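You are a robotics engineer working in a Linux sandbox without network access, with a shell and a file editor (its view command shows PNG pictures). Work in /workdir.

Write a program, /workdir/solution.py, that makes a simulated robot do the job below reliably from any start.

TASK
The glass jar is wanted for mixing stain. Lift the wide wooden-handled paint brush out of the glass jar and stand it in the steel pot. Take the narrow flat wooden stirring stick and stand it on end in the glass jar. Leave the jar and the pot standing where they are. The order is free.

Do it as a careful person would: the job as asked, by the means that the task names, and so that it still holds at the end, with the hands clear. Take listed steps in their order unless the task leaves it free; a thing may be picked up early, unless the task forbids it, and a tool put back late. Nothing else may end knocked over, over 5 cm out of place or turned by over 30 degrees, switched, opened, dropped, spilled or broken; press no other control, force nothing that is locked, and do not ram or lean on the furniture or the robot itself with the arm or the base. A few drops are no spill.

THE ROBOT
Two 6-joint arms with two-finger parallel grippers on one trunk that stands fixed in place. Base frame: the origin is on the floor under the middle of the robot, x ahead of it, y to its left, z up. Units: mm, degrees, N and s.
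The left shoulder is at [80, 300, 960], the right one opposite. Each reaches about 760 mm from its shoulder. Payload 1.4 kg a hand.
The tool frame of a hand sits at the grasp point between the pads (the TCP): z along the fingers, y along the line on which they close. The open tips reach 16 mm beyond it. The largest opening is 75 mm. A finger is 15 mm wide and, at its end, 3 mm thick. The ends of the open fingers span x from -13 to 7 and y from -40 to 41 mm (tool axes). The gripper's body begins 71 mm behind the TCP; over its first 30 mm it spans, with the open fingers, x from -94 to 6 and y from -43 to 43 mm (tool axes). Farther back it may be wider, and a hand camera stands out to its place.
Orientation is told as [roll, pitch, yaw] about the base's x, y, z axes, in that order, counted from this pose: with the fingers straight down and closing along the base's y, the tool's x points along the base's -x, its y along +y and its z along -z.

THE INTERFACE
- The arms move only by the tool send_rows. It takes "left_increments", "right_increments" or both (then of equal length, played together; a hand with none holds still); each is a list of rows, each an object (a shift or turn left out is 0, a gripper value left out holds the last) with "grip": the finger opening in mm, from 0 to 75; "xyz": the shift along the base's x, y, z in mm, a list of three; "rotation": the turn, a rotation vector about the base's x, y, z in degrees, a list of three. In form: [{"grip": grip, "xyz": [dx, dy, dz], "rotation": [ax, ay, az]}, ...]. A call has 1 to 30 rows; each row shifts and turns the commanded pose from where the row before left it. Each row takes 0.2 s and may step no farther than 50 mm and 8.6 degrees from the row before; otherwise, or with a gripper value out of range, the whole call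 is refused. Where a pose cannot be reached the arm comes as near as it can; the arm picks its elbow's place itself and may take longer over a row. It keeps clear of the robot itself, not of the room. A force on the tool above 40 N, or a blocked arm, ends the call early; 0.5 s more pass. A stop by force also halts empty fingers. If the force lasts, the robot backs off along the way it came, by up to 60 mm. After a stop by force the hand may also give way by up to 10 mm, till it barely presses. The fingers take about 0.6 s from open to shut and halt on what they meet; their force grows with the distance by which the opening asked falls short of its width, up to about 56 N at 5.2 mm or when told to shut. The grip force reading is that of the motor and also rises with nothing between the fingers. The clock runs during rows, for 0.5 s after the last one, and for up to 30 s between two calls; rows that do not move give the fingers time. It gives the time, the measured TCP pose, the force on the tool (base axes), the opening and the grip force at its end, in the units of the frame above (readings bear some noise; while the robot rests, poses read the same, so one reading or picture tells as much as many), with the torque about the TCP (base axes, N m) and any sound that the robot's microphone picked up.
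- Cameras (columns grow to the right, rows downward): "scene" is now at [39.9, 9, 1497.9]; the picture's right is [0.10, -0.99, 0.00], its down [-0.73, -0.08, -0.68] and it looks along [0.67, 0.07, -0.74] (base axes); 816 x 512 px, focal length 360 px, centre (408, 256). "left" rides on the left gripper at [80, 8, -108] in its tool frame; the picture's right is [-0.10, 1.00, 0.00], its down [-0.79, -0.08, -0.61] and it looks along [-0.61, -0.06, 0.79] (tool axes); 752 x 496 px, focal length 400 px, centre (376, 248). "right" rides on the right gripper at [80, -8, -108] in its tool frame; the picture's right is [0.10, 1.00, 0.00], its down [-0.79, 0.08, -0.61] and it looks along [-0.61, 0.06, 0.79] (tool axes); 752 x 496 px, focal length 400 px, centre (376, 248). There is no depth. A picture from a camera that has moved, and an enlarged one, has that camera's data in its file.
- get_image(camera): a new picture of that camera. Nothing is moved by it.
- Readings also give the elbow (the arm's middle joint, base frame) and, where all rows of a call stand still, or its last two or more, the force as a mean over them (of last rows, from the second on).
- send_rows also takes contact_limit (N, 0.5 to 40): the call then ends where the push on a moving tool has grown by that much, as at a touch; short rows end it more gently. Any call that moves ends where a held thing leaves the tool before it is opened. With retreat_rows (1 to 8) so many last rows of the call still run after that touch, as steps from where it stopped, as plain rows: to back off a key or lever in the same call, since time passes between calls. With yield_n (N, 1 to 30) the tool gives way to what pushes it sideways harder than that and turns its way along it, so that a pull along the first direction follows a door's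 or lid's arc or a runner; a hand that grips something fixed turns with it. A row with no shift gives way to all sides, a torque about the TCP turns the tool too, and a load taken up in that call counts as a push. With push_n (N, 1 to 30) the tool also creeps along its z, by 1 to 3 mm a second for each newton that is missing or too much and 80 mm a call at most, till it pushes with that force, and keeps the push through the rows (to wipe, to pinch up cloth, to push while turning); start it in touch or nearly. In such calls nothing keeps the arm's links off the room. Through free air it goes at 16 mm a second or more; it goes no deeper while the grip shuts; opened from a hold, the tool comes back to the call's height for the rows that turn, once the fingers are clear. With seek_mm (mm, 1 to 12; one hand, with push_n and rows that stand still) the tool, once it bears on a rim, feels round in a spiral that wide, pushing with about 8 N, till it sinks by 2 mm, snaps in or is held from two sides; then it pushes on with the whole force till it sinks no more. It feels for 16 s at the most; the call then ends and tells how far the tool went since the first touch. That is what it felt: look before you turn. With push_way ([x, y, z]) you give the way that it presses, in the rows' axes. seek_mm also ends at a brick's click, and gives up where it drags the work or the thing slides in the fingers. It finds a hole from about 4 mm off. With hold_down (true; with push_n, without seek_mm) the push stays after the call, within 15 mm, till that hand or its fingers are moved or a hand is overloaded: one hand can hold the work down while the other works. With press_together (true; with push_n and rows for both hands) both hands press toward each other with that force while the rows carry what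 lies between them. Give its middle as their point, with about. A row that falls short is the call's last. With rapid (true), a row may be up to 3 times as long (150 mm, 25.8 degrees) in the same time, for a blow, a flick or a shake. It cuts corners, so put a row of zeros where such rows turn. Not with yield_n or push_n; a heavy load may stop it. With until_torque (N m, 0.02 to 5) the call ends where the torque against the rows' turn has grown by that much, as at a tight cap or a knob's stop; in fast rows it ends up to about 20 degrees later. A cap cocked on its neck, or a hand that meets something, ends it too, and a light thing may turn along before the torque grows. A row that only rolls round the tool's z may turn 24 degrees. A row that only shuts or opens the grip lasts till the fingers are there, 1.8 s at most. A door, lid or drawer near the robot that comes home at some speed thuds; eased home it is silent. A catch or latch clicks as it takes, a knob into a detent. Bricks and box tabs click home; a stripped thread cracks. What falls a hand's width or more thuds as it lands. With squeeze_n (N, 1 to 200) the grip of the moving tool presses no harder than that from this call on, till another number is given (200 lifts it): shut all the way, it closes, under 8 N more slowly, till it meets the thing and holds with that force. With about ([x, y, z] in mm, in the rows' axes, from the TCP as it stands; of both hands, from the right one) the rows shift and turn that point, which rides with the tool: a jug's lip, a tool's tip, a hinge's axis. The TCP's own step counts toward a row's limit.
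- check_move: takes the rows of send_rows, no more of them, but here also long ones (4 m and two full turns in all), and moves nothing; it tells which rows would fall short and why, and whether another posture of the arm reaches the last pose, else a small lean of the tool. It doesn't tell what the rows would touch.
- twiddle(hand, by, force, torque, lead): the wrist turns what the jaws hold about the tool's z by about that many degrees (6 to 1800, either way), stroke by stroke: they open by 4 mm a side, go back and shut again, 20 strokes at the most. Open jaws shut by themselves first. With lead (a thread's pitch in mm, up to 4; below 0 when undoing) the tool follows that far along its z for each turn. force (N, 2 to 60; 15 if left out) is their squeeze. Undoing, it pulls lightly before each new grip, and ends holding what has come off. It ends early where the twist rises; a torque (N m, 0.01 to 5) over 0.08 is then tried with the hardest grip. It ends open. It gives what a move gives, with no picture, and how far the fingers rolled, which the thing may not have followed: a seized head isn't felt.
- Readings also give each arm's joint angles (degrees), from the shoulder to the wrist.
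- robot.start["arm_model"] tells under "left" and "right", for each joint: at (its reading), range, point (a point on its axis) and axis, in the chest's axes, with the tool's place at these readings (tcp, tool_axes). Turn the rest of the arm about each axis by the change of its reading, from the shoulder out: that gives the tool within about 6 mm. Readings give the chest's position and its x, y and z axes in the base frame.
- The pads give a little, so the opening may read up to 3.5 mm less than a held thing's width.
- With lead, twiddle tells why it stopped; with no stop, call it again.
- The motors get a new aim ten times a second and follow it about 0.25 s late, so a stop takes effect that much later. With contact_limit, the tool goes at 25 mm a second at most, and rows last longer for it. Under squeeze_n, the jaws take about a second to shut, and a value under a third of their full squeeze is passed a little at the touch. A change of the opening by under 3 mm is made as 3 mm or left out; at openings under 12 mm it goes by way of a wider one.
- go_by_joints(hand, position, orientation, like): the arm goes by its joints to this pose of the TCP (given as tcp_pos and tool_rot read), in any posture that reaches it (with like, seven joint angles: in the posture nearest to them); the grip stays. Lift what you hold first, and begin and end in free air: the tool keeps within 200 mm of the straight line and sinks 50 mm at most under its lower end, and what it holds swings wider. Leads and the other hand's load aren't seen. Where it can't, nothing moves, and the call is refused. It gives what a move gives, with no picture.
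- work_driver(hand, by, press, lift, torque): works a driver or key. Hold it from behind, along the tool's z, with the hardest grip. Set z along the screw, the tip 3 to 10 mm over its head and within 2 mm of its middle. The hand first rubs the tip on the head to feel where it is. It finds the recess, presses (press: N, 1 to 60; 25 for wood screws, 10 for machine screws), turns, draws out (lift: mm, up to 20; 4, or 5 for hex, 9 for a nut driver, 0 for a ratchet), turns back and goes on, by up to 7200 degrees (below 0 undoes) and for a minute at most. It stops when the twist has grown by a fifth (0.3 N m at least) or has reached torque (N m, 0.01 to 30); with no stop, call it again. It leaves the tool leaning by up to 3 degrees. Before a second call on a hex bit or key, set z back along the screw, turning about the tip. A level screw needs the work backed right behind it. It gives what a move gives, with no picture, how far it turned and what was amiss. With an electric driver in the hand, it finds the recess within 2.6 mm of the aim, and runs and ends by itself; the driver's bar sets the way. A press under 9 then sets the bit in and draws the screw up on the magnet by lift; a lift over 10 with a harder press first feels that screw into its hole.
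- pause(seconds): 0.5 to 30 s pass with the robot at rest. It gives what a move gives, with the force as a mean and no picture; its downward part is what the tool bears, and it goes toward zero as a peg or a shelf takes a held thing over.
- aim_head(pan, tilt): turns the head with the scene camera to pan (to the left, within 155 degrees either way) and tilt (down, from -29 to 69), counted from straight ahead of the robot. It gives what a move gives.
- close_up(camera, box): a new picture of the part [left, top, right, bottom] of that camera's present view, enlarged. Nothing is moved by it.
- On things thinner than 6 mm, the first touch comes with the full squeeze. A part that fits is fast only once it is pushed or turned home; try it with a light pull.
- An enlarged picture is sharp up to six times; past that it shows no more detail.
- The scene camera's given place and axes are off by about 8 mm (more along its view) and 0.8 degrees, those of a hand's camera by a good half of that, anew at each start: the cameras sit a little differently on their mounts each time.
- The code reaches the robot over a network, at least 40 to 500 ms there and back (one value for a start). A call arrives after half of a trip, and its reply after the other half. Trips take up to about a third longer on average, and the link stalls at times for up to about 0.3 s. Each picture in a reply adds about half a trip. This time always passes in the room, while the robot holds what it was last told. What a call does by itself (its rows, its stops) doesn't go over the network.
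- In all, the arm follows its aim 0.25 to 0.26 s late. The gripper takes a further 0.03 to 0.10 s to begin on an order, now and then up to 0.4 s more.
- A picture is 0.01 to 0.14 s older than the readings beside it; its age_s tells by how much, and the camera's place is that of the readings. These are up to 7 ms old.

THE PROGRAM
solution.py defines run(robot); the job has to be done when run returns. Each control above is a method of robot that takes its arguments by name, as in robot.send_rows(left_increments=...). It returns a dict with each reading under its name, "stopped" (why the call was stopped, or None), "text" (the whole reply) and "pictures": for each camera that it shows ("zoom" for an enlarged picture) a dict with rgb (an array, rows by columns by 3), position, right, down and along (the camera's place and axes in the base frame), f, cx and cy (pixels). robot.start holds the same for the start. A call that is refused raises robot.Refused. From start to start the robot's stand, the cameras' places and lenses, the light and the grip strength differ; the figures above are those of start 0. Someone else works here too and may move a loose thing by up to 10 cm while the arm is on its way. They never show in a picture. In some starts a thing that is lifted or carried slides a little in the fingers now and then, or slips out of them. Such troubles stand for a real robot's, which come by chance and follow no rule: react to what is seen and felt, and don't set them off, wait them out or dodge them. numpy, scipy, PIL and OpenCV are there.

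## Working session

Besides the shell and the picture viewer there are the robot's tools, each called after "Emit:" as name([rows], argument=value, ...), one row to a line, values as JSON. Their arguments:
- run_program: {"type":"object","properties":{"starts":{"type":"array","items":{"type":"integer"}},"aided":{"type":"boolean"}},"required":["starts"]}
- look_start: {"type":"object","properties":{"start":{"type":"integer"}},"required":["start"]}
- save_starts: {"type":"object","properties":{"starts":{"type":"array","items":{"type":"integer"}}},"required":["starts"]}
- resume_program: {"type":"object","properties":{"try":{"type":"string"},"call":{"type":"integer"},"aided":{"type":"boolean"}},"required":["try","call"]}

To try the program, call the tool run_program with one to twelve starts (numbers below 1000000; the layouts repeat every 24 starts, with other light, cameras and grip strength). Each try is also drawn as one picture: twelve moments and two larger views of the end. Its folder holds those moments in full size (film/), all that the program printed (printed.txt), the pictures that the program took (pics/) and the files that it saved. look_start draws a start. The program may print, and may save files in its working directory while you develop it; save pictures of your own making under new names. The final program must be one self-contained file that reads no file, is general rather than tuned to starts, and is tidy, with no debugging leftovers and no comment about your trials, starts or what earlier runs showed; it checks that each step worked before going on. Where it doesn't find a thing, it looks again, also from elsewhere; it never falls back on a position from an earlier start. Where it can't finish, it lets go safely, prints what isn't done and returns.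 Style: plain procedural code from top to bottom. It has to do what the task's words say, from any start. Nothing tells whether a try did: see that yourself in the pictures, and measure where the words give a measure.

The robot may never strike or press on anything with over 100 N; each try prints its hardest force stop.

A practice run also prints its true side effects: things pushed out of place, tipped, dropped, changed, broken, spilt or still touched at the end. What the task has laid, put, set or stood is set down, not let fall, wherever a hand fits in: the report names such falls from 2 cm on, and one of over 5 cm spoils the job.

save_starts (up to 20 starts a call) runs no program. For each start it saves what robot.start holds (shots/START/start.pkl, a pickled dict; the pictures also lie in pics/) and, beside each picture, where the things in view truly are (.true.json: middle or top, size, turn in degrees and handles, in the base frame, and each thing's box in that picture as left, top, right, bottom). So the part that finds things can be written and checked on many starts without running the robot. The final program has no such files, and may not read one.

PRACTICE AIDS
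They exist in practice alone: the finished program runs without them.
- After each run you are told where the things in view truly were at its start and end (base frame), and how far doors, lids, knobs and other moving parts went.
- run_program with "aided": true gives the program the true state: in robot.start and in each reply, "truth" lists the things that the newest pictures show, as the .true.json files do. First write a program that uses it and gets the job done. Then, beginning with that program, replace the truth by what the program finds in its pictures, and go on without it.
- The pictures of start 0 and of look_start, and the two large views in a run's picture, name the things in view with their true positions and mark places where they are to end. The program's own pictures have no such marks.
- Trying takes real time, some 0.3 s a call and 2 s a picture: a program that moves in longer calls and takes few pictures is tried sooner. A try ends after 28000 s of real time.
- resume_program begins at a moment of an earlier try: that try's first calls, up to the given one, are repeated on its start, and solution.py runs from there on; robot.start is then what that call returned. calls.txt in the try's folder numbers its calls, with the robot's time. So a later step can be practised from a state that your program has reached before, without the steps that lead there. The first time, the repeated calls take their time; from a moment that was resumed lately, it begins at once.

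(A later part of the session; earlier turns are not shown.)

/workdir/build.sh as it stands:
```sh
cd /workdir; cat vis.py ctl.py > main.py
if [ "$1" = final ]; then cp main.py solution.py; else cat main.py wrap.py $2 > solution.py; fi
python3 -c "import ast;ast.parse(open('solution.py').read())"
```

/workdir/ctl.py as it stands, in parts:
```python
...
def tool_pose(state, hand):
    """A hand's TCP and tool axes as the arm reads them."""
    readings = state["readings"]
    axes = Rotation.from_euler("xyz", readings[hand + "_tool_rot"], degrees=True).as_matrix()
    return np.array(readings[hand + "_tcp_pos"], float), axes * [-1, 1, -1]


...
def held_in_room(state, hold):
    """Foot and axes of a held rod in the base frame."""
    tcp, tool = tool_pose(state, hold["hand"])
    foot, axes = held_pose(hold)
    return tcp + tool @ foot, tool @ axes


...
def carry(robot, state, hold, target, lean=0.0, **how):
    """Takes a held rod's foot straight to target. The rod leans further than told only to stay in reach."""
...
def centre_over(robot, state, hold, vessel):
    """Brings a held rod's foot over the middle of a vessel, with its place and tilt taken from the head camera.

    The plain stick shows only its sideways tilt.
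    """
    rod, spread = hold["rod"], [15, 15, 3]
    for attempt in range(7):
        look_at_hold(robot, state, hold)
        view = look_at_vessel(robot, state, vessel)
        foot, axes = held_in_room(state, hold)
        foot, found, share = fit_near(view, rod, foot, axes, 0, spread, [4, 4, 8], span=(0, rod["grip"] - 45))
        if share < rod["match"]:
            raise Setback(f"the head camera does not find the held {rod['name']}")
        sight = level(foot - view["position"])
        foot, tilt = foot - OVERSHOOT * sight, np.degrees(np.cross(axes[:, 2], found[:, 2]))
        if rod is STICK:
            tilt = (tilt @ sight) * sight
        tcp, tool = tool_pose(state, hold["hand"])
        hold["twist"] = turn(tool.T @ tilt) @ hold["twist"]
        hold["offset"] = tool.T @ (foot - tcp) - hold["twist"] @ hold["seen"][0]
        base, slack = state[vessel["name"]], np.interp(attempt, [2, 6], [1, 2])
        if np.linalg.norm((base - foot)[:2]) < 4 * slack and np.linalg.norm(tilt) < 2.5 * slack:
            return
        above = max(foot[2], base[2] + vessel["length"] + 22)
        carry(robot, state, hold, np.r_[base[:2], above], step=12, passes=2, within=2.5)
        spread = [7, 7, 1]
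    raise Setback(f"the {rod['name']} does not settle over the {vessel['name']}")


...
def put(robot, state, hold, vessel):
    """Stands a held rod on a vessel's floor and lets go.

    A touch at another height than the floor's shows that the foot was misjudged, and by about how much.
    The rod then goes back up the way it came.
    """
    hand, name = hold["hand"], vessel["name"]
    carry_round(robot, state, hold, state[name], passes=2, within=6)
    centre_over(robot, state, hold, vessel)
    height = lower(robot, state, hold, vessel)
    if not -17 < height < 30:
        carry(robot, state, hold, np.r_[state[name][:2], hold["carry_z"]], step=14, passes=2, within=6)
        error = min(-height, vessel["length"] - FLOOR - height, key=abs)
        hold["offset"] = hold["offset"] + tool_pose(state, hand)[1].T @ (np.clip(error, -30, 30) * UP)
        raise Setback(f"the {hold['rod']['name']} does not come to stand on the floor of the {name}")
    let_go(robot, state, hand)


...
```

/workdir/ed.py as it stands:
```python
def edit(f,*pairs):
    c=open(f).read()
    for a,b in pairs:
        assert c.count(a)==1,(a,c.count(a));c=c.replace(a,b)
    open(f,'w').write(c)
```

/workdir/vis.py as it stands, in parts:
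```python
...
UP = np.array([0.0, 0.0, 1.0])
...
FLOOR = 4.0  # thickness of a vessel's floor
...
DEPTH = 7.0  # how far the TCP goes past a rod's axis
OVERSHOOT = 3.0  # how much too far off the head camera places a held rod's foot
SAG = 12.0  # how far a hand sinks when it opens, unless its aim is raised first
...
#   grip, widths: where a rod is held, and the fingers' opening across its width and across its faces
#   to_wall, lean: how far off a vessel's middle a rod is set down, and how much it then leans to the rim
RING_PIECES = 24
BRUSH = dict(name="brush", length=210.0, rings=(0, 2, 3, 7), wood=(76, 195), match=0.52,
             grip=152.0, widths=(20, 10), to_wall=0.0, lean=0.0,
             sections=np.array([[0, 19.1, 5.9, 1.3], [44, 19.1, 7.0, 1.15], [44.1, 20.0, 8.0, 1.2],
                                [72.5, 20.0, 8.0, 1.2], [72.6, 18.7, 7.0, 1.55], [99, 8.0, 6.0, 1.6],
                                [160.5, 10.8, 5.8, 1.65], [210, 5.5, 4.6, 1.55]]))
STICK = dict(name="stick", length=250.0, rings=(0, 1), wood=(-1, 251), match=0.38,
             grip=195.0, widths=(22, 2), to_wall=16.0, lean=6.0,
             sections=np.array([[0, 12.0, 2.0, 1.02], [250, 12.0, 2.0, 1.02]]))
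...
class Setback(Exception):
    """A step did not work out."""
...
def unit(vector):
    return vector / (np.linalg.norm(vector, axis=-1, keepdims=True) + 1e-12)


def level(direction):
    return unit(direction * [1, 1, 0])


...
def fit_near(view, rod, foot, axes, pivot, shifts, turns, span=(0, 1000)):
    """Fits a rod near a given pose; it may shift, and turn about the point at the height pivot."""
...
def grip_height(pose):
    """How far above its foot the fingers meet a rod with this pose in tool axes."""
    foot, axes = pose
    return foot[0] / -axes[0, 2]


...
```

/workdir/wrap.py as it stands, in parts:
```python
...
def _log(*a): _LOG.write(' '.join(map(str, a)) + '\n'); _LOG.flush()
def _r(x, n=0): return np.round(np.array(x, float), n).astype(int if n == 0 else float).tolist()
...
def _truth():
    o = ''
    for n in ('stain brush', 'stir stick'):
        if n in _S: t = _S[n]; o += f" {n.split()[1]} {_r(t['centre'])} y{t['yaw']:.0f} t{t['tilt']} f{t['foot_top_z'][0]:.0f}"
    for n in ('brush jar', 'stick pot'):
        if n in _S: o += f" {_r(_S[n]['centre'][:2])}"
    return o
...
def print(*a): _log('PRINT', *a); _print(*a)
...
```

```bash
cd /workdir && python3 - <<'E'
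from ed import edit
edit('vis.py',
("OVERSHOOT = 3.0  # how much too far off the head camera places a held rod's foot","OVERSHOOT = 3.0  # how much too far off the head camera places the held stick's foot"),
("#   to_wall, lean:","#   ledges: the heights at which a rod can catch on a rim\n#   to_wall, lean:"),
("grip=152.0, widths=(20, 10), to_wall","grip=152.0, widths=(20, 10), ledges=(0, 44), to_wall"),
("grip=195.0, widths=(22, 2), to_wall","grip=195.0, widths=(22, 2), ledges=(0,), to_wall"))
edit('ctl.py',
('''    The plain stick shows only its sideways tilt.
    """
    rod, spread''','''    That camera hardly tells distance, so the brush's grip is first taken to be as far off as the arm reads it.
    The plain stick shows only its sideways tilt.
    """
    rod, spread'''),
('''        foot, axes = held_in_room(state, hold)
        foot, found, share = fit_near(view, rod, foot, axes, 0, spread, [4, 4, 8], span=(0, rod["grip"] - 45))
''','''        read, axes = held_in_room(state, hold)
        foot, found, share = fit_near(view, rod, read, axes, 0, spread, [4, 4, 8], span=(0, rod["grip"] - 45))
'''),
('''        sight = level(foot - view["position"])
        foot, tilt = foot - OVERSHOOT * sight, np.degrees(np.cross(axes[:, 2], found[:, 2]))
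        if rod is STICK:
            tilt = (tilt @ sight) * sight
''','''        sight, tilt = unit(foot - view["position"]), np.degrees(np.cross(axes[:, 2], found[:, 2]))
        if rod is STICK:
            foot, tilt = foot - OVERSHOOT * level(sight), (tilt @ level(sight)) * level(sight)
        elif not attempt:
            drift = foot - read + grip_height(hold["seen"]) * (found - axes)[:, 2]
            foot = foot - (drift @ sight) * sight
'''),
('''    A touch at another height than the floor's shows that the foot was misjudged, and by about how much.
    The rod then goes back up the way it came.
    """
    hand, name = hold["hand"], vessel["name"]
''','''    A rod that comes to rest at another height goes back up the way it came. The nearest height at which
    it can rest, on the floor or the rim, tells how far its foot was misjudged along the head's line of sight.
    """
    hand, rod, name = hold["hand"], hold["rod"], vessel["name"]
'''),
('''        error = min(-height, vessel["length"] - FLOOR - height, key=abs)
        hold["offset"] = hold["offset"] + tool_pose(state, hand)[1].T @ (np.clip(error, -30, 30) * UP)
        raise Setback(f"the {hold['rod']['name']} does not come to stand on the floor of the {name}")
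''','''        rests = np.r_[0, vessel["length"] - FLOOR - np.array(rod["ledges"])]
        error = np.clip(min(rests - height, key=abs), -15, 10)
        sight = held_in_room(state, hold)[0] - state["head"]["position"]
        hold["offset"] = hold["offset"] + tool_pose(state, hand)[1].T @ (error * sight / sight[2])
        raise Setback(f"the {rod['name']} does not come to stand on the floor of the {name}")
'''))
E
cat > hook_ray.py <<'E'

# misjudges the brush along the head's line of sight once, unknown to the program
_R = np.random.default_rng(); _MISS = [1]
_centre_over2 = centre_over
def centre_over(robot, state, hold, vessel):
    _centre_over2(robot, state, hold, vessel)
    if hold['rod'] is BRUSH and _MISS[0] > 0:
        _MISS[0] -= 1
        f = held_in_room(state, hold)[0]; s = f - state['head']['position']
        d = _R.choice([-1, 1]) * _R.uniform(9, 14) * s / np.linalg.norm(s[:2])
        hold['offset'] = hold['offset'] - d @ tool_pose(state, hold['hand'])[1]
        f = held_in_room(state, hold)[0]
        carry(robot, state, hold, np.r_[state[vessel['name']][:2], f[2]], step=12, passes=2, within=2.5)
        _log('MISS', _r(d), _truth())
E
cat > t16.py <<'E'
import glob,re,sys
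for d in sorted(glob.glob('runs/%s_start*'%sys.argv[1])):
    L=open(d+'/log.txt').read().split('\n');o=[];first=None;worst=0
    for l in L:
        v=[eval(x) for x in re.findall(r'\[\d+, -?\d+\]',l)]
        if l.startswith(('HOVER brush','MISS')):
            m=re.search(r' brush (\[.*?\]) y(-?\d+) t(\d+) f(\d+)',l);c=eval(m[1])
            z=f" dz{eval(re.search(r'foot-base (.*?]) ',l)[1])[2]+850-int(m[4])}" if l[0]=='H' else ''
            o.append(f"{l[0]}({c[0]-v[-1][0]},{c[1]-v[-1][1]}){z} t{m[3]}")
        if l.startswith('LOWERED'): o.append(f"{l.split()[1][0]}-h{l.split()[2]};")
        if l.startswith('#'):
            first=first or v;last=l
            if len(v)==2 and len(first)==2: worst=max(worst,*(((a[0]-b[0])**2+(a[1]-b[1])**2)**.5 for a,b in zip(v,first)))
        if 'REACH' in l or 'STOP' in l: o.append('['+l[-60:]+']')
    print(d[9:],*o,'end',re.findall(r' t(\d+) ',last),'shift',round(worst))
E
sh build.sh dev hook_ray.py
```

```text
(no output)
```

Emit:
run_program(starts=[21,45,2013,5013,2,3,4,20], aided=true)

```text
start 21: the program ran to its end; ended at 183 s after 142 calls; force stops 0; side effects: none; picture: runs/038_start21/film.png
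truly, at the start (base frame, mm): stain brush middle [550.0, 80.0, 959.0], turned -90.0 degrees; stick pot middle [550.0, -80.0, 915.0], turned -90.0 degrees; stir stick middle [525.0, -80.0, 975.0], turned -90.0 degrees; brush jar middle [550.0, 80.0, 905.0], turned -90.0 degrees; toe kick block middle [685.0, 240.0, 869.0], turned -90.0 degrees; drawer liner panel middle [710.0, -340.0, 856.0], turned -90.0 degrees; staple gun middle [730.0, -200.0, 894.0], turned -82.0 degrees; staple gun lever middle [729.0, -200.0, 967.0], turned to -0.0 degrees (shut 0.0, open 19.0); wall cleat middle [675.0, 530.0, 869.0], turned -88.0 degrees; felted display panel middle [710.0, -40.0, 859.0], turned -92.0 degrees; shelf pin rail middle [810.0, 230.0, 859.0], turned -87.0 degrees
truly, at the end (base frame, mm): stain brush middle [553.0, -84.0, 959.0], turned -66.0 degrees; stick pot middle [552.0, -83.0, 915.0], turned -84.0 degrees; stir stick middle [522.0, 91.0, 978.0], turned -111.0 degrees; brush jar middle [550.0, 80.0, 905.0], turned -90.0 degrees; staple gun lever middle [729.0, -200.0, 967.0], turned to -0.0 degrees (shut 0.0, open 19.0); staple gun middle [730.0, -200.0, 894.0], turned -82.0 degrees; drawer liner panel middle [710.0, -340.0, 856.0], turned -90.0 degrees; toe kick block middle [685.0, 240.0, 869.0], turned -90.0 degrees; wall cleat middle [675.0, 530.0, 869.0], turned -88.0 degrees; felted display panel middle [710.0, -40.0, 859.0], turned -92.0 degrees
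truly, parts that move: staple gun lever turns from 0 (shut) to 19 (open) degrees: -0 at the start, -0 to -0 on the way, -0 at the end; nail slides from 0 (shut) to 14 (open) mm: 0 at the start, 0 to 0 on the way, 0 at the end; spray adhesive button slides from 0 (shut) to 3 (open) mm: -0 at the start, -0 to -0 on the way, -0 at the end
Setback: the brush does not come to stand on the floor of the pot
Done: the brush stands in the pot and the stick in the jar.

start 45: the program ran to its end; ended at 184 s after 141 calls; force stops 0; side effects: none; picture: runs/038_start45/film.png
truly, at the start (base frame, mm): stain brush middle [550.0, 80.0, 959.0], turned -90.0 degrees; stick pot middle [550.0, -80.0, 915.0], turned -90.0 degrees; stir stick middle [525.0, -80.0, 975.0], turned -90.0 degrees; brush jar middle [550.0, 80.0, 905.0], turned -90.0 degrees; toe kick block middle [685.0, 240.0, 869.0], turned -90.0 degrees; drawer liner panel middle [710.0, -340.0, 856.0], turned -90.0 degrees; staple gun middle [730.0, -200.0, 894.0], turned -82.0 degrees; staple gun lever middle [729.0, -200.0, 967.0], turned to -0.0 degrees (shut 0.0, open 19.0); wall cleat middle [675.0, 530.0, 869.0], turned -88.0 degrees; felted display panel middle [710.0, -40.0, 859.0], turned -92.0 degrees; shelf pin rail middle [810.0, 230.0, 859.0], turned -87.0 degrees
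truly, at the end (base frame, mm): stain brush middle [549.0, -83.0, 959.0], turned -66.0 degrees; stick pot middle [550.0, -80.0, 915.0], turned -90.0 degrees; stir stick middle [522.0, 92.0, 978.0], turned -112.0 degrees; brush jar middle [550.0, 80.0, 905.0], turned -89.0 degrees; staple gun lever middle [729.0, -200.0, 967.0], turned to -0.0 degrees (shut 0.0, open 19.0); staple gun middle [730.0, -200.0, 894.0], turned -82.0 degrees; drawer liner panel middle [710.0, -340.0, 856.0], turned -90.0 degrees; toe kick block middle [685.0, 240.0, 869.0], turned -90.0 degrees; wall cleat middle [675.0, 530.0, 869.0], turned -88.0 degrees; felted display panel middle [710.0, -40.0, 859.0], turned -92.0 degrees
truly, parts that move: staple gun lever turns from 0 (shut) to 19 (open) degrees: -0 at the start, -0 to -0 on the way, -0 at the end; nail slides from 0 (shut) to 14 (open) mm: 0 at the start, 0 to 0 on the way, 0 at the end; spray adhesive button slides from 0 (shut) to 3 (open) mm: -0 at the start, -0 to -0 on the way, -0 at the end
Setback: the brush does not come to stand on the floor of the pot
Done: the brush stands in the pot and the stick in the jar.

start 2013: the program ran to its end; ended at 184 s after 144 calls; force stops 0; side effects: none; picture: runs/038_start2013/film.png
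truly, at the start (base frame, mm): stain brush middle [550.0, 80.0, 959.0], turned -90.0 degrees; stick pot middle [550.0, -80.0, 915.0], turned -90.0 degrees; stir stick middle [525.0, -80.0, 975.0], turned -90.0 degrees; brush jar middle [550.0, 80.0, 905.0], turned -90.0 degrees; toe kick block middle [685.0, 240.0, 869.0], turned -90.0 degrees; drawer liner panel middle [710.0, -340.0, 856.0], turned -90.0 degrees; staple gun middle [730.0, -200.0, 894.0], turned -82.0 degrees; staple gun lever middle [729.0, -200.0, 967.0], turned to -0.0 degrees (shut 0.0, open 19.0); wall cleat middle [675.0, 530.0, 869.0], turned -88.0 degrees; felted display panel middle [710.0, -40.0, 859.0], turned -92.0 degrees; shelf pin rail middle [810.0, 230.0, 859.0], turned -87.0 degrees
truly, at the end (base frame, mm): stain brush middle [567.0, -74.0, 958.0], turned -65.0 degrees; stick pot middle [550.0, -80.0, 915.0], turned -90.0 degrees; stir stick middle [523.0, 90.0, 978.0], turned -113.0 degrees; brush jar middle [549.0, 79.0, 905.0], turned -92.0 degrees; staple gun lever middle [729.0, -200.0, 967.0], turned to -0.0 degrees (shut 0.0, open 19.0); drawer liner panel middle [710.0, -340.0, 856.0], turned -90.0 degrees; staple gun middle [730.0, -200.0, 894.0], turned -82.0 degrees; toe kick block middle [685.0, 240.0, 869.0], turned -90.0 degrees; nail middle [695.0, 190.0, 898.0], slid to 0.0 (shut 0.0, open 14.0); wall cleat middle [675.0, 530.0, 869.0], turned -88.0 degrees; felted display panel middle [710.0, -40.0, 859.0], turned -92.0 degrees
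truly, parts that move: staple gun lever turns from 0 (shut) to 19 (open) degrees: -0 at the start, -0 to -0 on the way, -0 at the end; nail slides from 0 (shut) to 14 (open) mm: 0 at the start, 0 to 0 on the way, 0 at the end; spray adhesive button slides from 0 (shut) to 3 (open) mm: -0 at the start, -0 to -0 on the way, -0 at the end
Setback: the brush does not come to stand on the floor of the pot
Done: the brush stands in the pot and the stick in the jar.

start 5013: the program ran to its end; ended at 200 s after 147 calls; force stops 0; side effects: none; picture: runs/038_start5013/film.png
truly, at the start (base frame, mm): stain brush middle [550.0, 80.0, 959.0], turned -90.0 degrees; stick pot middle [550.0, -80.0, 915.0], turned -90.0 degrees; stir stick middle [525.0, -80.0, 975.0], turned -90.0 degrees; brush jar middle [550.0, 80.0, 905.0], turned -90.0 degrees; toe kick block middle [685.0, 240.0, 869.0], turned -90.0 degrees; drawer liner panel middle [710.0, -340.0, 856.0], turned -90.0 degrees; staple gun middle [730.0, -200.0, 894.0], turned -82.0 degrees; staple gun lever middle [729.0, -200.0, 967.0], turned to -0.0 degrees (shut 0.0, open 19.0); wall cleat middle [675.0, 530.0, 869.0], turned -88.0 degrees; felted display panel middle [710.0, -40.0, 859.0], turned -92.0 degrees; shelf pin rail middle [810.0, 230.0, 859.0], turned -87.0 degrees
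truly, at the end (base frame, mm): stain brush middle [555.0, -84.0, 959.0], turned -69.0 degrees; stick pot middle [552.0, -84.0, 915.0], turned -82.0 degrees; stir stick middle [514.0, 100.0, 978.0], turned -122.0 degrees; brush jar middle [540.0, 85.0, 905.0], turned -72.0 degrees; staple gun lever middle [729.0, -200.0, 967.0], turned to -0.0 degrees (shut 0.0, open 19.0); staple gun middle [730.0, -200.0, 894.0], turned -82.0 degrees; drawer liner panel middle [710.0, -340.0, 856.0], turned -90.0 degrees; toe kick block middle [685.0, 240.0, 869.0], turned -90.0 degrees; wall cleat middle [675.0, 530.0, 869.0], turned -88.0 degrees; felted display panel middle [710.0, -40.0, 859.0], turned -92.0 degrees
truly, parts that move: staple gun lever turns from 0 (shut) to 19 (open) degrees: -0 at the start, -0 to -0 on the way, -0 at the end; nail slides from 0 (shut) to 14 (open) mm: 0 at the start, 0 to 0 on the way, 0 at the end; spray adhesive button slides from 0 (shut) to 3 (open) mm: -0 at the start, -0 to -0 on the way, -0 at the end
Setback: the brush does not come to stand on the floor of the pot
Done: the brush stands in the pot and the stick in the jar.

start 2: the program ran to its end; ended at 197 s after 116 calls; force stops 0; side effects: none; picture: runs/038_start2/film.png
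truly, at the start (base frame, mm): stain brush middle [600.0, 130.0, 959.0], turned -90.0 degrees; stick pot middle [600.0, -30.0, 915.0], turned -90.0 degrees; stir stick middle [575.0, -30.0, 975.0], turned -90.0 degrees; brush jar middle [600.0, 130.0, 905.0], turned -90.0 degrees; toe kick block middle [735.0, 290.0, 869.0], turned -90.0 degrees; drawer liner panel middle [760.0, -290.0, 856.0], turned -90.0 degrees; staple gun middle [780.0, -150.0, 894.0], turned -82.0 degrees; staple gun lever middle [779.0, -150.0, 967.0], turned to -0.0 degrees (shut 0.0, open 19.0); wall cleat middle [725.0, 580.0, 869.0], turned -88.0 degrees
truly, at the end (base frame, mm): stain brush middle [612.0, -32.0, 959.0], turned -75.0 degrees; stick pot middle [602.0, -31.0, 915.0], turned -89.0 degrees; stir stick middle [571.0, 137.0, 978.0], turned -105.0 degrees; brush jar middle [600.0, 130.0, 905.0], turned -90.0 degrees; nail middle [745.0, 240.0, 898.0], slid to 0.0 (shut 0.0, open 14.0); toe kick block middle [735.0, 290.0, 869.0], turned -90.0 degrees
truly, parts that move: staple gun lever turns from 0 (shut) to 19 (open) degrees: -0 at the start, -0 to -0 on the way, -0 at the end; nail slides from 0 (shut) to 14 (open) mm: 0 at the start, 0 to 0 on the way, 0 at the end; spray adhesive button slides from 0 (shut) to 3 (open) mm: -0 at the start, -0 to -0 on the way, -0 at the end
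Done: the brush stands in the pot and the stick in the jar.

start 3: the program ran to its end; ended at 240 s after 151 calls; force stops 0; side effects: none; picture: runs/038_start3/film.png
truly, at the start (base frame, mm): stain brush middle [600.0, 80.0, 959.0], turned -90.0 degrees; stick pot middle [600.0, -80.0, 915.0], turned -90.0 degrees; stir stick middle [575.0, -80.0, 975.0], turned -90.0 degrees; brush jar middle [600.0, 80.0, 905.0], turned -90.0 degrees; toe kick block middle [735.0, 240.0, 869.0], turned -90.0 degrees; drawer liner panel middle [760.0, -340.0, 856.0], turned -90.0 degrees; staple gun middle [780.0, -200.0, 894.0], turned -82.0 degrees; wall cleat middle [725.0, 530.0, 869.0], turned -88.0 degrees; staple gun lever middle [779.0, -200.0, 967.0], turned to -0.0 degrees (shut 0.0, open 19.0); felted display panel middle [760.0, -40.0, 859.0], turned -92.0 degrees
truly, at the end (base frame, mm): stain brush middle [603.0, -81.0, 959.0], turned -74.0 degrees; stick pot middle [601.0, -83.0, 915.0], turned -86.0 degrees; stir stick middle [574.0, 90.0, 979.0], turned -111.0 degrees; brush jar middle [600.0, 80.0, 905.0], turned -90.0 degrees; toe kick block middle [735.0, 240.0, 869.0], turned -90.0 degrees; nail middle [745.0, 190.0, 898.0], slid to 0.0 (shut 0.0, open 14.0); staple gun lever middle [779.0, -200.0, 967.0], turned to -0.0 degrees (shut 0.0, open 19.0); staple gun middle [780.0, -200.0, 894.0], turned -82.0 degrees; drawer liner panel middle [760.0, -340.0, 856.0], turned -90.0 degrees; wall cleat middle [725.0, 530.0, 869.0], turned -88.0 degrees
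truly, parts that move: staple gun lever turns from 0 (shut) to 19 (open) degrees: -0 at the start, -0 to -0 on the way, -0 at the end; nail slides from 0 (shut) to 14 (open) mm: 0 at the start, 0 to 0 on the way, 0 at the end; spray adhesive button slides from 0 (shut) to 3 (open) mm: -0 at the start, -0 to -0 on the way, -0 at the end
Setback: the brush does not come to stand on the floor of the pot
Done: the brush stands in the pot and the stick in the jar.

start 4: the program ran to its end; ended at 153 s after 116 calls; force stops 0; side effects: none; picture: runs/038_start4/film.png
truly, at the start (base frame, mm): stain brush middle [650.0, 80.0, 959.0], turned -90.0 degrees; stick pot middle [650.0, -80.0, 915.0], turned -90.0 degrees; stir stick middle [625.0, -80.0, 975.0], turned -90.0 degrees; brush jar middle [650.0, 80.0, 905.0], turned -90.0 degrees; toe kick block middle [785.0, 240.0, 869.0], turned -90.0 degrees; drawer liner panel middle [810.0, -340.0, 856.0], turned -90.0 degrees; staple gun middle [830.0, -200.0, 894.0], turned -82.0 degrees; wall cleat middle [775.0, 530.0, 869.0], turned -88.0 degrees
truly, at the end (base frame, mm): stain brush middle [665.0, -81.0, 959.0], turned -81.0 degrees; stick pot middle [652.0, -81.0, 915.0], turned -89.0 degrees; stir stick middle [623.0, 88.0, 979.0], turned -108.0 degrees; brush jar middle [650.0, 80.0, 905.0], turned -90.0 degrees; toe kick block middle [785.0, 240.0, 869.0], turned -90.0 degrees
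truly, parts that move: staple gun lever turns from 0 (shut) to 19 (open) degrees: -0 at the start, -0 to -0 on the way, -0 at the end; nail slides from 0 (shut) to 14 (open) mm: 0 at the start, 0 to 0 on the way, 0 at the end; spray adhesive button slides from 0 (shut) to 3 (open) mm: -0 at the start, -0 to -0 on the way, -0 at the end
Done: the brush stands in the pot and the stick in the jar.

start 20: the program ran to its end; ended at 159 s after 124 calls; force stops 0; side effects: none; picture: runs/038_start20/film.png
truly, at the start (base frame, mm): stain brush middle [650.0, 80.0, 959.0], turned -90.0 degrees; stick pot middle [650.0, -80.0, 915.0], turned -90.0 degrees; stir stick middle [625.0, -80.0, 975.0], turned -90.0 degrees; brush jar middle [650.0, 80.0, 905.0], turned -90.0 degrees; toe kick block middle [785.0, 240.0, 869.0], turned -90.0 degrees; drawer liner panel middle [810.0, -340.0, 856.0], turned -90.0 degrees; staple gun middle [830.0, -200.0, 894.0], turned -82.0 degrees; wall cleat middle [775.0, 530.0, 869.0], turned -88.0 degrees; staple gun lever middle [829.0, -200.0, 967.0], turned to -0.0 degrees (shut 0.0, open 19.0)
truly, at the end (base frame, mm): stain brush middle [634.0, -79.0, 956.0], turned -89.0 degrees; stick pot middle [650.0, -80.0, 915.0], turned -90.0 degrees; stir stick middle [624.0, 87.0, 979.0], turned -109.0 degrees; brush jar middle [650.0, 80.0, 905.0], turned -90.0 degrees; toe kick block middle [785.0, 240.0, 869.0], turned -90.0 degrees; staple gun lever middle [829.0, -200.0, 967.0], turned to -0.0 degrees (shut 0.0, open 19.0)
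truly, parts that move: staple gun lever turns from 0 (shut) to 19 (open) degrees: -0 at the start, -0 to -0 on the way, -0 at the end; nail slides from 0 (shut) to 14 (open) mm: 0 at the start, 0 to 0 on the way, 0 at the end; screw slides from 0 (shut) to 16 (open) mm: 0 at the start, 0 to 0 on the way, 0 at the end; spray adhesive button slides from 0 (shut) to 3 (open) mm: -0 at the start, -0 to -0 on the way, -0 at the end
Done: the brush stands in the pot and the stick in the jar.
```

```bash
cd /workdir && python3 t16.py 038
```

```text
start2 H(-1,0) dz2 t1 M(10,-6) t1 b-h11; s-h-2; end ['0', '9'] shift 2
start20 H(-2,1) dz0 t1 M(9,4) t1 b-h9; s-h-6; end ['16', '2'] shift 0
start2013 H(8,1) dz11 t0 M(27,0) t3 b-h148; H(9,2) dz8 t2 b-h6; s-h-7; end ['9', '7'] shift 2
start21 H(4,1) dz9 t1 M(18,-1) t1 b-h99; H(4,0) dz6 t0 b-h5; s-h-1; end ['0', '8'] shift 4
start3 H(8,-3) dz4 t1 M(19,2) t2 b-h95; H(4,1) dz3 t0 b-h3; s-h-4; end ['0', '3'] shift 4
start4 H(4,0) dz3 t1 M(9,-3) t1 b-h9; s-h-6; end ['0', '4'] shift 2
start45 H(0,0) dz7 t0 M(13,1) t1 b-h142; H(1,-3) dz6 t0 b-h5; s-h4; end ['0', '9'] shift 0
start5013 H(-1,-1) dz2 t0 M(15,-2) t1 b-h93; H(3,-5) dz6 t1 b-h5; s-h2; end ['0', '9'] shift 11
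```

```bash
cd /workdir && cat > t17.py <<'E'
import glob,re,sys
for d in sorted(glob.glob('runs/%s'%sys.argv[1])):
    try: L=open(d+'/log.txt').read().split('\n')
    except: continue
    prev=None;o=[];pl=''
    for l in L:
        if l.startswith('#'):
            v=[eval(x) for x in re.findall(r'\[\d+, -?\d+\]',l)]
            if len(v)==2:
                if prev:
                    for n,a,b in zip('JP',v,prev):
                        s=((a[0]-b[0])**2+(a[1]-b[1])**2)**.5
                        if s>=3: o.append(f"{n}{s:.0f}@{l.split()[0]}{l.split()[2].split('>')[-2][:6]}{l.split()[3]}")
                prev=v
    if o: print(d[5:],*o[:5])
E
python3 t17.py '0[23][0-9]_start*' | grep -v '^021\|^03[0134]'; grep -n "" runs/038_start5013/log.txt | grep -A16 'fetch>take>move r' | cut -c1-215 | sed -e 's/advance>//; s/stick \[.*f[0-9]* \[/[/' | sed -n 1,22p
```

```text
022_start45 J4@#58lift_cr
022_start53 J4@#124let_gol
023_start46 J5@#174lift_cr J3@#241putl
023_start51 J3@#258lowerl J3@#267putl J6@#269let_gol
023_start53 J5@#244putl J5@#246let_gol
024_start48 P4@#35lift_cl
024_start50 J4@#194lowerl J5@#203let_gol
027_start2013 J5@#114lowerl
028_start104 J3@#108let_gol
028_start2013 J4@#114lowerl J3@#116let_gol
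028_start40005 J5@#48lift_cr
028_start46 J3@#122lowerl
028_start51 J3@#116lowerl
037_start5013 J4@#47lift_cr
038_start5013 J7@#45lift_cr J4@#48lift_cr
```

```bash
cd /workdir && grep -n "" runs/038_start5013/log.txt | sed -n '/#36 /,/#50 /p' | cut -c1-235 | sed -e 's/advance>//; s/fetch>//; s/stick \[.*f[0-9]* \[/[/; s/look_at_hold>look_at_hold>//; s/>fit_thing//' 
```

```text
38:#36 54.9 take r [465, 62, 1009] F[-4, -4, 1] w75.0 | brush [550, 80, 959] y-90 t0 f854 [550, 80] [550, -80] 
39:   fit16 pic17 take>fit_near [-34.5, 23.7, -13.3, 3.3, -4.6, 3.8] 0.91 (0.5s)
40:#38 57.3 take r [503, 85, 1038] F[-4, -4, 0] w75.0 | brush [550, 80, 959] y-90 t0 f854 [550, 80] [550, -80] 
41:   fit17 pic18 take>fit_near [2.7, -2.0, 2.1, 0.6, -1.1, -0.4] 0.94 (0.6s)
42:#40 59.7 take r [537, 79, 1040] F[-5, -5, 1] w75.0 | brush [550, 80, 959] y-90 t0 f854 [550, 80] [550, -80] 
43:#41 60.7 take r [538, 80, 1039] F[-5, -4, 1] w75.0 | brush [550, 80, 959] y-90 t0 f854 [550, 80] [550, -80] 
44:   fit18 pic19 take>fit_near [2.2, 0.6, -3.2, 0.8, 0.9, -0.1] 0.83 (0.5s)
45:#43 62.8 take>set_grip r [538, 82, 1038] F[-2, -2, 1] w21.0 | brush [550, 80, 959] y-90 t0 f854 [550, 80] [550, -80] 
46:   fit19 pic20 lift_clear>fit_held>fit_near [-0.2, -0.9, -0.9, -0.1, 0.9, 0.1] 0.78 (0.5s)
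47:   HOLD brush grip 154 at [0, 0, -12] axis [0, 2] roll 1 w 21.0 footz 854 |  brush [550, 80, 959] y-90 t0 f854 [550, 80] [550, -80]
48:#45 68.7 lift_clear>carry r [496, 50, 1175] F[4, 5, 0] w9.6 | brush [520, 61, 1026] y-53 t10 f919 [543, 82] [550, -80] 
49:#46 69.9 lift_clear>carry r [491, 46, 1187] F[3, 2, 0] w9.6 | brush [518, 60, 1039] y-52 t12 f932 [543, 82] [550, -80] 
50:   fit20 pic21 lift_clear>fit_held>fit_near [53.9, -0.6, 3.1, 1.4, 2.7, -0.4] 0.92 (0.5s)
51:   fit21 pic21 lift_clear>fit_held>fit_near [53.9, -0.6, 3.1, 1.4, 2.7, -0.4] 0.92 (0.4s)
52:   fit22 pic21 lift_clear>fit_held>fit_near [47.0, -0.5, 2.3, 7.0, 4.8, -0.1] 0.66 (0.4s)
53:   fit23 pic21 lift_clear>fit_held>fit_near [-7.2, 0.1, -3.5, 1.1, 0.7, -3.4] 0.39 (0.4s)
54:   fit24 pic21 lift_clear>fit_held>fit_near [40.5, 0.7, 3.4, -4.9, 5.2, 1.6] 0.57 (0.4s)
55:   fit25 pic21 lift_clear>fit_held>fit_near [34.3, -0.6, 1.5, -1.1, 1.1, -0.8] 0.93 (0.3s)
56:   fit26 pic21 lift_clear>fit_held>fit_near [36.1, -1.0, -2.2, 11.5, 3.9, -2.0] 0.92 (0.3s)
57:   fit27 pic21 lift_clear>fit_held>fit_near [-9.8, -0.0, -2.9, 0.4, 3.0, -3.3] 0.45 (0.3s)
58:   fit28 pic21 lift_clear>fit_held>fit_near [37.5, -0.5, -3.9, -14.4, 4.1, -0.2] 0.87 (0.3s)
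59:   fit29 pic21 lift_clear>fit_held>fit_near [11.5, -0.1, 1.2, -0.2, 0.0, -1.0] 0.90 (0.3s)
60:   fit30 pic21 lift_clear>fit_held>fit_near [13.8, -0.3, -1.5, 9.9, 3.7, -2.1] 0.89 (0.3s)
61:   fit31 pic21 lift_clear>fit_held>fit_near [-2.4, -0.7, -4.4, 1.9, 6.7, -2.9] 0.67 (0.3s)
62:   fit32 pic21 lift_clear>fit_held>fit_near [14.4, 0.1, -2.4, -13.3, 4.1, -0.3] 0.87 (0.3s)
63:   HOLD brush grip 212 at [0, 0, -9] axis [1, 3] roll 0 w 9.6 footz 953 |  brush [518, 60, 1039] y-52 t12 f932 [543, 82] [550, -80]
64:#48 76.7 lift_clear>carry r [477, 37, 1238] F[0, 0, -3] w9.6 | brush [505, 53, 1090] y-52 t13 f984 [540, 85] [550, -80] 
65:   fit33 pic22 lift_clear>fit_held>fit_near [1.0, -0.0, -1.2, -1.2, -1.2, -0.4] 0.94 (0.4s)
66:   HOLD brush grip 213 at [0, 0, -10] axis [2, 1] roll -1 w 9.6 footz 1003 |  brush [505, 53, 1090] y-52 t13 f984 [540, 85] [550, -80]
67:#50 80.3 stand>put>carry_round>carry r [525, -84, 1262] F[-2, -1, -3] w9.6 | brush [527, -79, 1115] y-68 t8 f1008 [540, 85] [550, -80] 
```

```bash
cd /workdir && python3 - <<'E'
from ed import edit
edit('ctl.py',("key=abs), -15, 10)","key=abs), -20, 10)"))
E
sh build.sh final && cp solution.py final_v6.py && diff final_v5.py solution.py; awk 'length>120' solution.py | wc -l; python3 -m pyflakes solution.py 2>&1 | head
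```

```text
32c32
< OVERSHOOT = 3.0  # how much too far off the head camera places a held rod's foot
---
> OVERSHOOT = 3.0  # how much too far off the head camera places the held stick's foot
46a47
> #   ledges: the heights at which a rod can catch on a rim
50c51
<              grip=152.0, widths=(20, 10), to_wall=0.0, lean=0.0,
---
>              grip=152.0, widths=(20, 10), ledges=(0, 44), to_wall=0.0, lean=0.0,
55c56
<              grip=195.0, widths=(22, 2), to_wall=16.0, lean=6.0,
---
>              grip=195.0, widths=(22, 2), ledges=(0,), to_wall=16.0, lean=6.0,
700a702
>     That camera hardly tells distance, so the brush's grip is first taken to be as far off as the arm reads it.
707,708c709,710
<         foot, axes = held_in_room(state, hold)
<         foot, found, share = fit_near(view, rod, foot, axes, 0, spread, [4, 4, 8], span=(0, rod["grip"] - 45))
---
>         read, axes = held_in_room(state, hold)
>         foot, found, share = fit_near(view, rod, read, axes, 0, spread, [4, 4, 8], span=(0, rod["grip"] - 45))
711,712c713
<         sight = level(foot - view["position"])
<         foot, tilt = foot - OVERSHOOT * sight, np.degrees(np.cross(axes[:, 2], found[:, 2]))
---
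>         sight, tilt = unit(foot - view["position"]), np.degrees(np.cross(axes[:, 2], found[:, 2]))
714c715,718
<             tilt = (tilt @ sight) * sight
---
>             foot, tilt = foot - OVERSHOOT * level(sight), (tilt @ level(sight)) * level(sight)
>         elif not attempt:
>             drift = foot - read + grip_height(hold["seen"]) * (found - axes)[:, 2]
>             foot = foot - (drift @ sight) * sight
760,761c764,765
<     A touch at another height than the floor's shows that the foot was misjudged, and by about how much.
<     The rod then goes back up the way it came.
---
>     A rod that comes to rest at another height goes back up the way it came. The nearest height at which
>     it can rest, on the floor or the rim, tells how far its foot was misjudged along the head's line of sight.
763c767
<     hand, name = hold["hand"], vessel["name"]
---
>     hand, rod, name = hold["hand"], hold["rod"], vessel["name"]
769,771c773,777
<         error = min(-height, vessel["length"] - FLOOR - height, key=abs)
<         hold["offset"] = hold["offset"] + tool_pose(state, hand)[1].T @ (np.clip(error, -30, 30) * UP)
<         raise Setback(f"the {hold['rod']['name']} does not come to stand on the floor of the {name}")
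---
>         rests = np.r_[0, vessel["length"] - FLOOR - np.array(rod["ledges"])]
>         error = np.clip(min(rests - height, key=abs), -20, 10)
>         sight = held_in_room(state, hold)[0] - state["head"]["position"]
>         hold["offset"] = hold["offset"] + tool_pose(state, hand)[1].T @ (error * sight / sight[2])
>         raise Setback(f"the {rod['name']} does not come to stand on the floor of the {name}")
0
python3.13: No module named pyflakes
```

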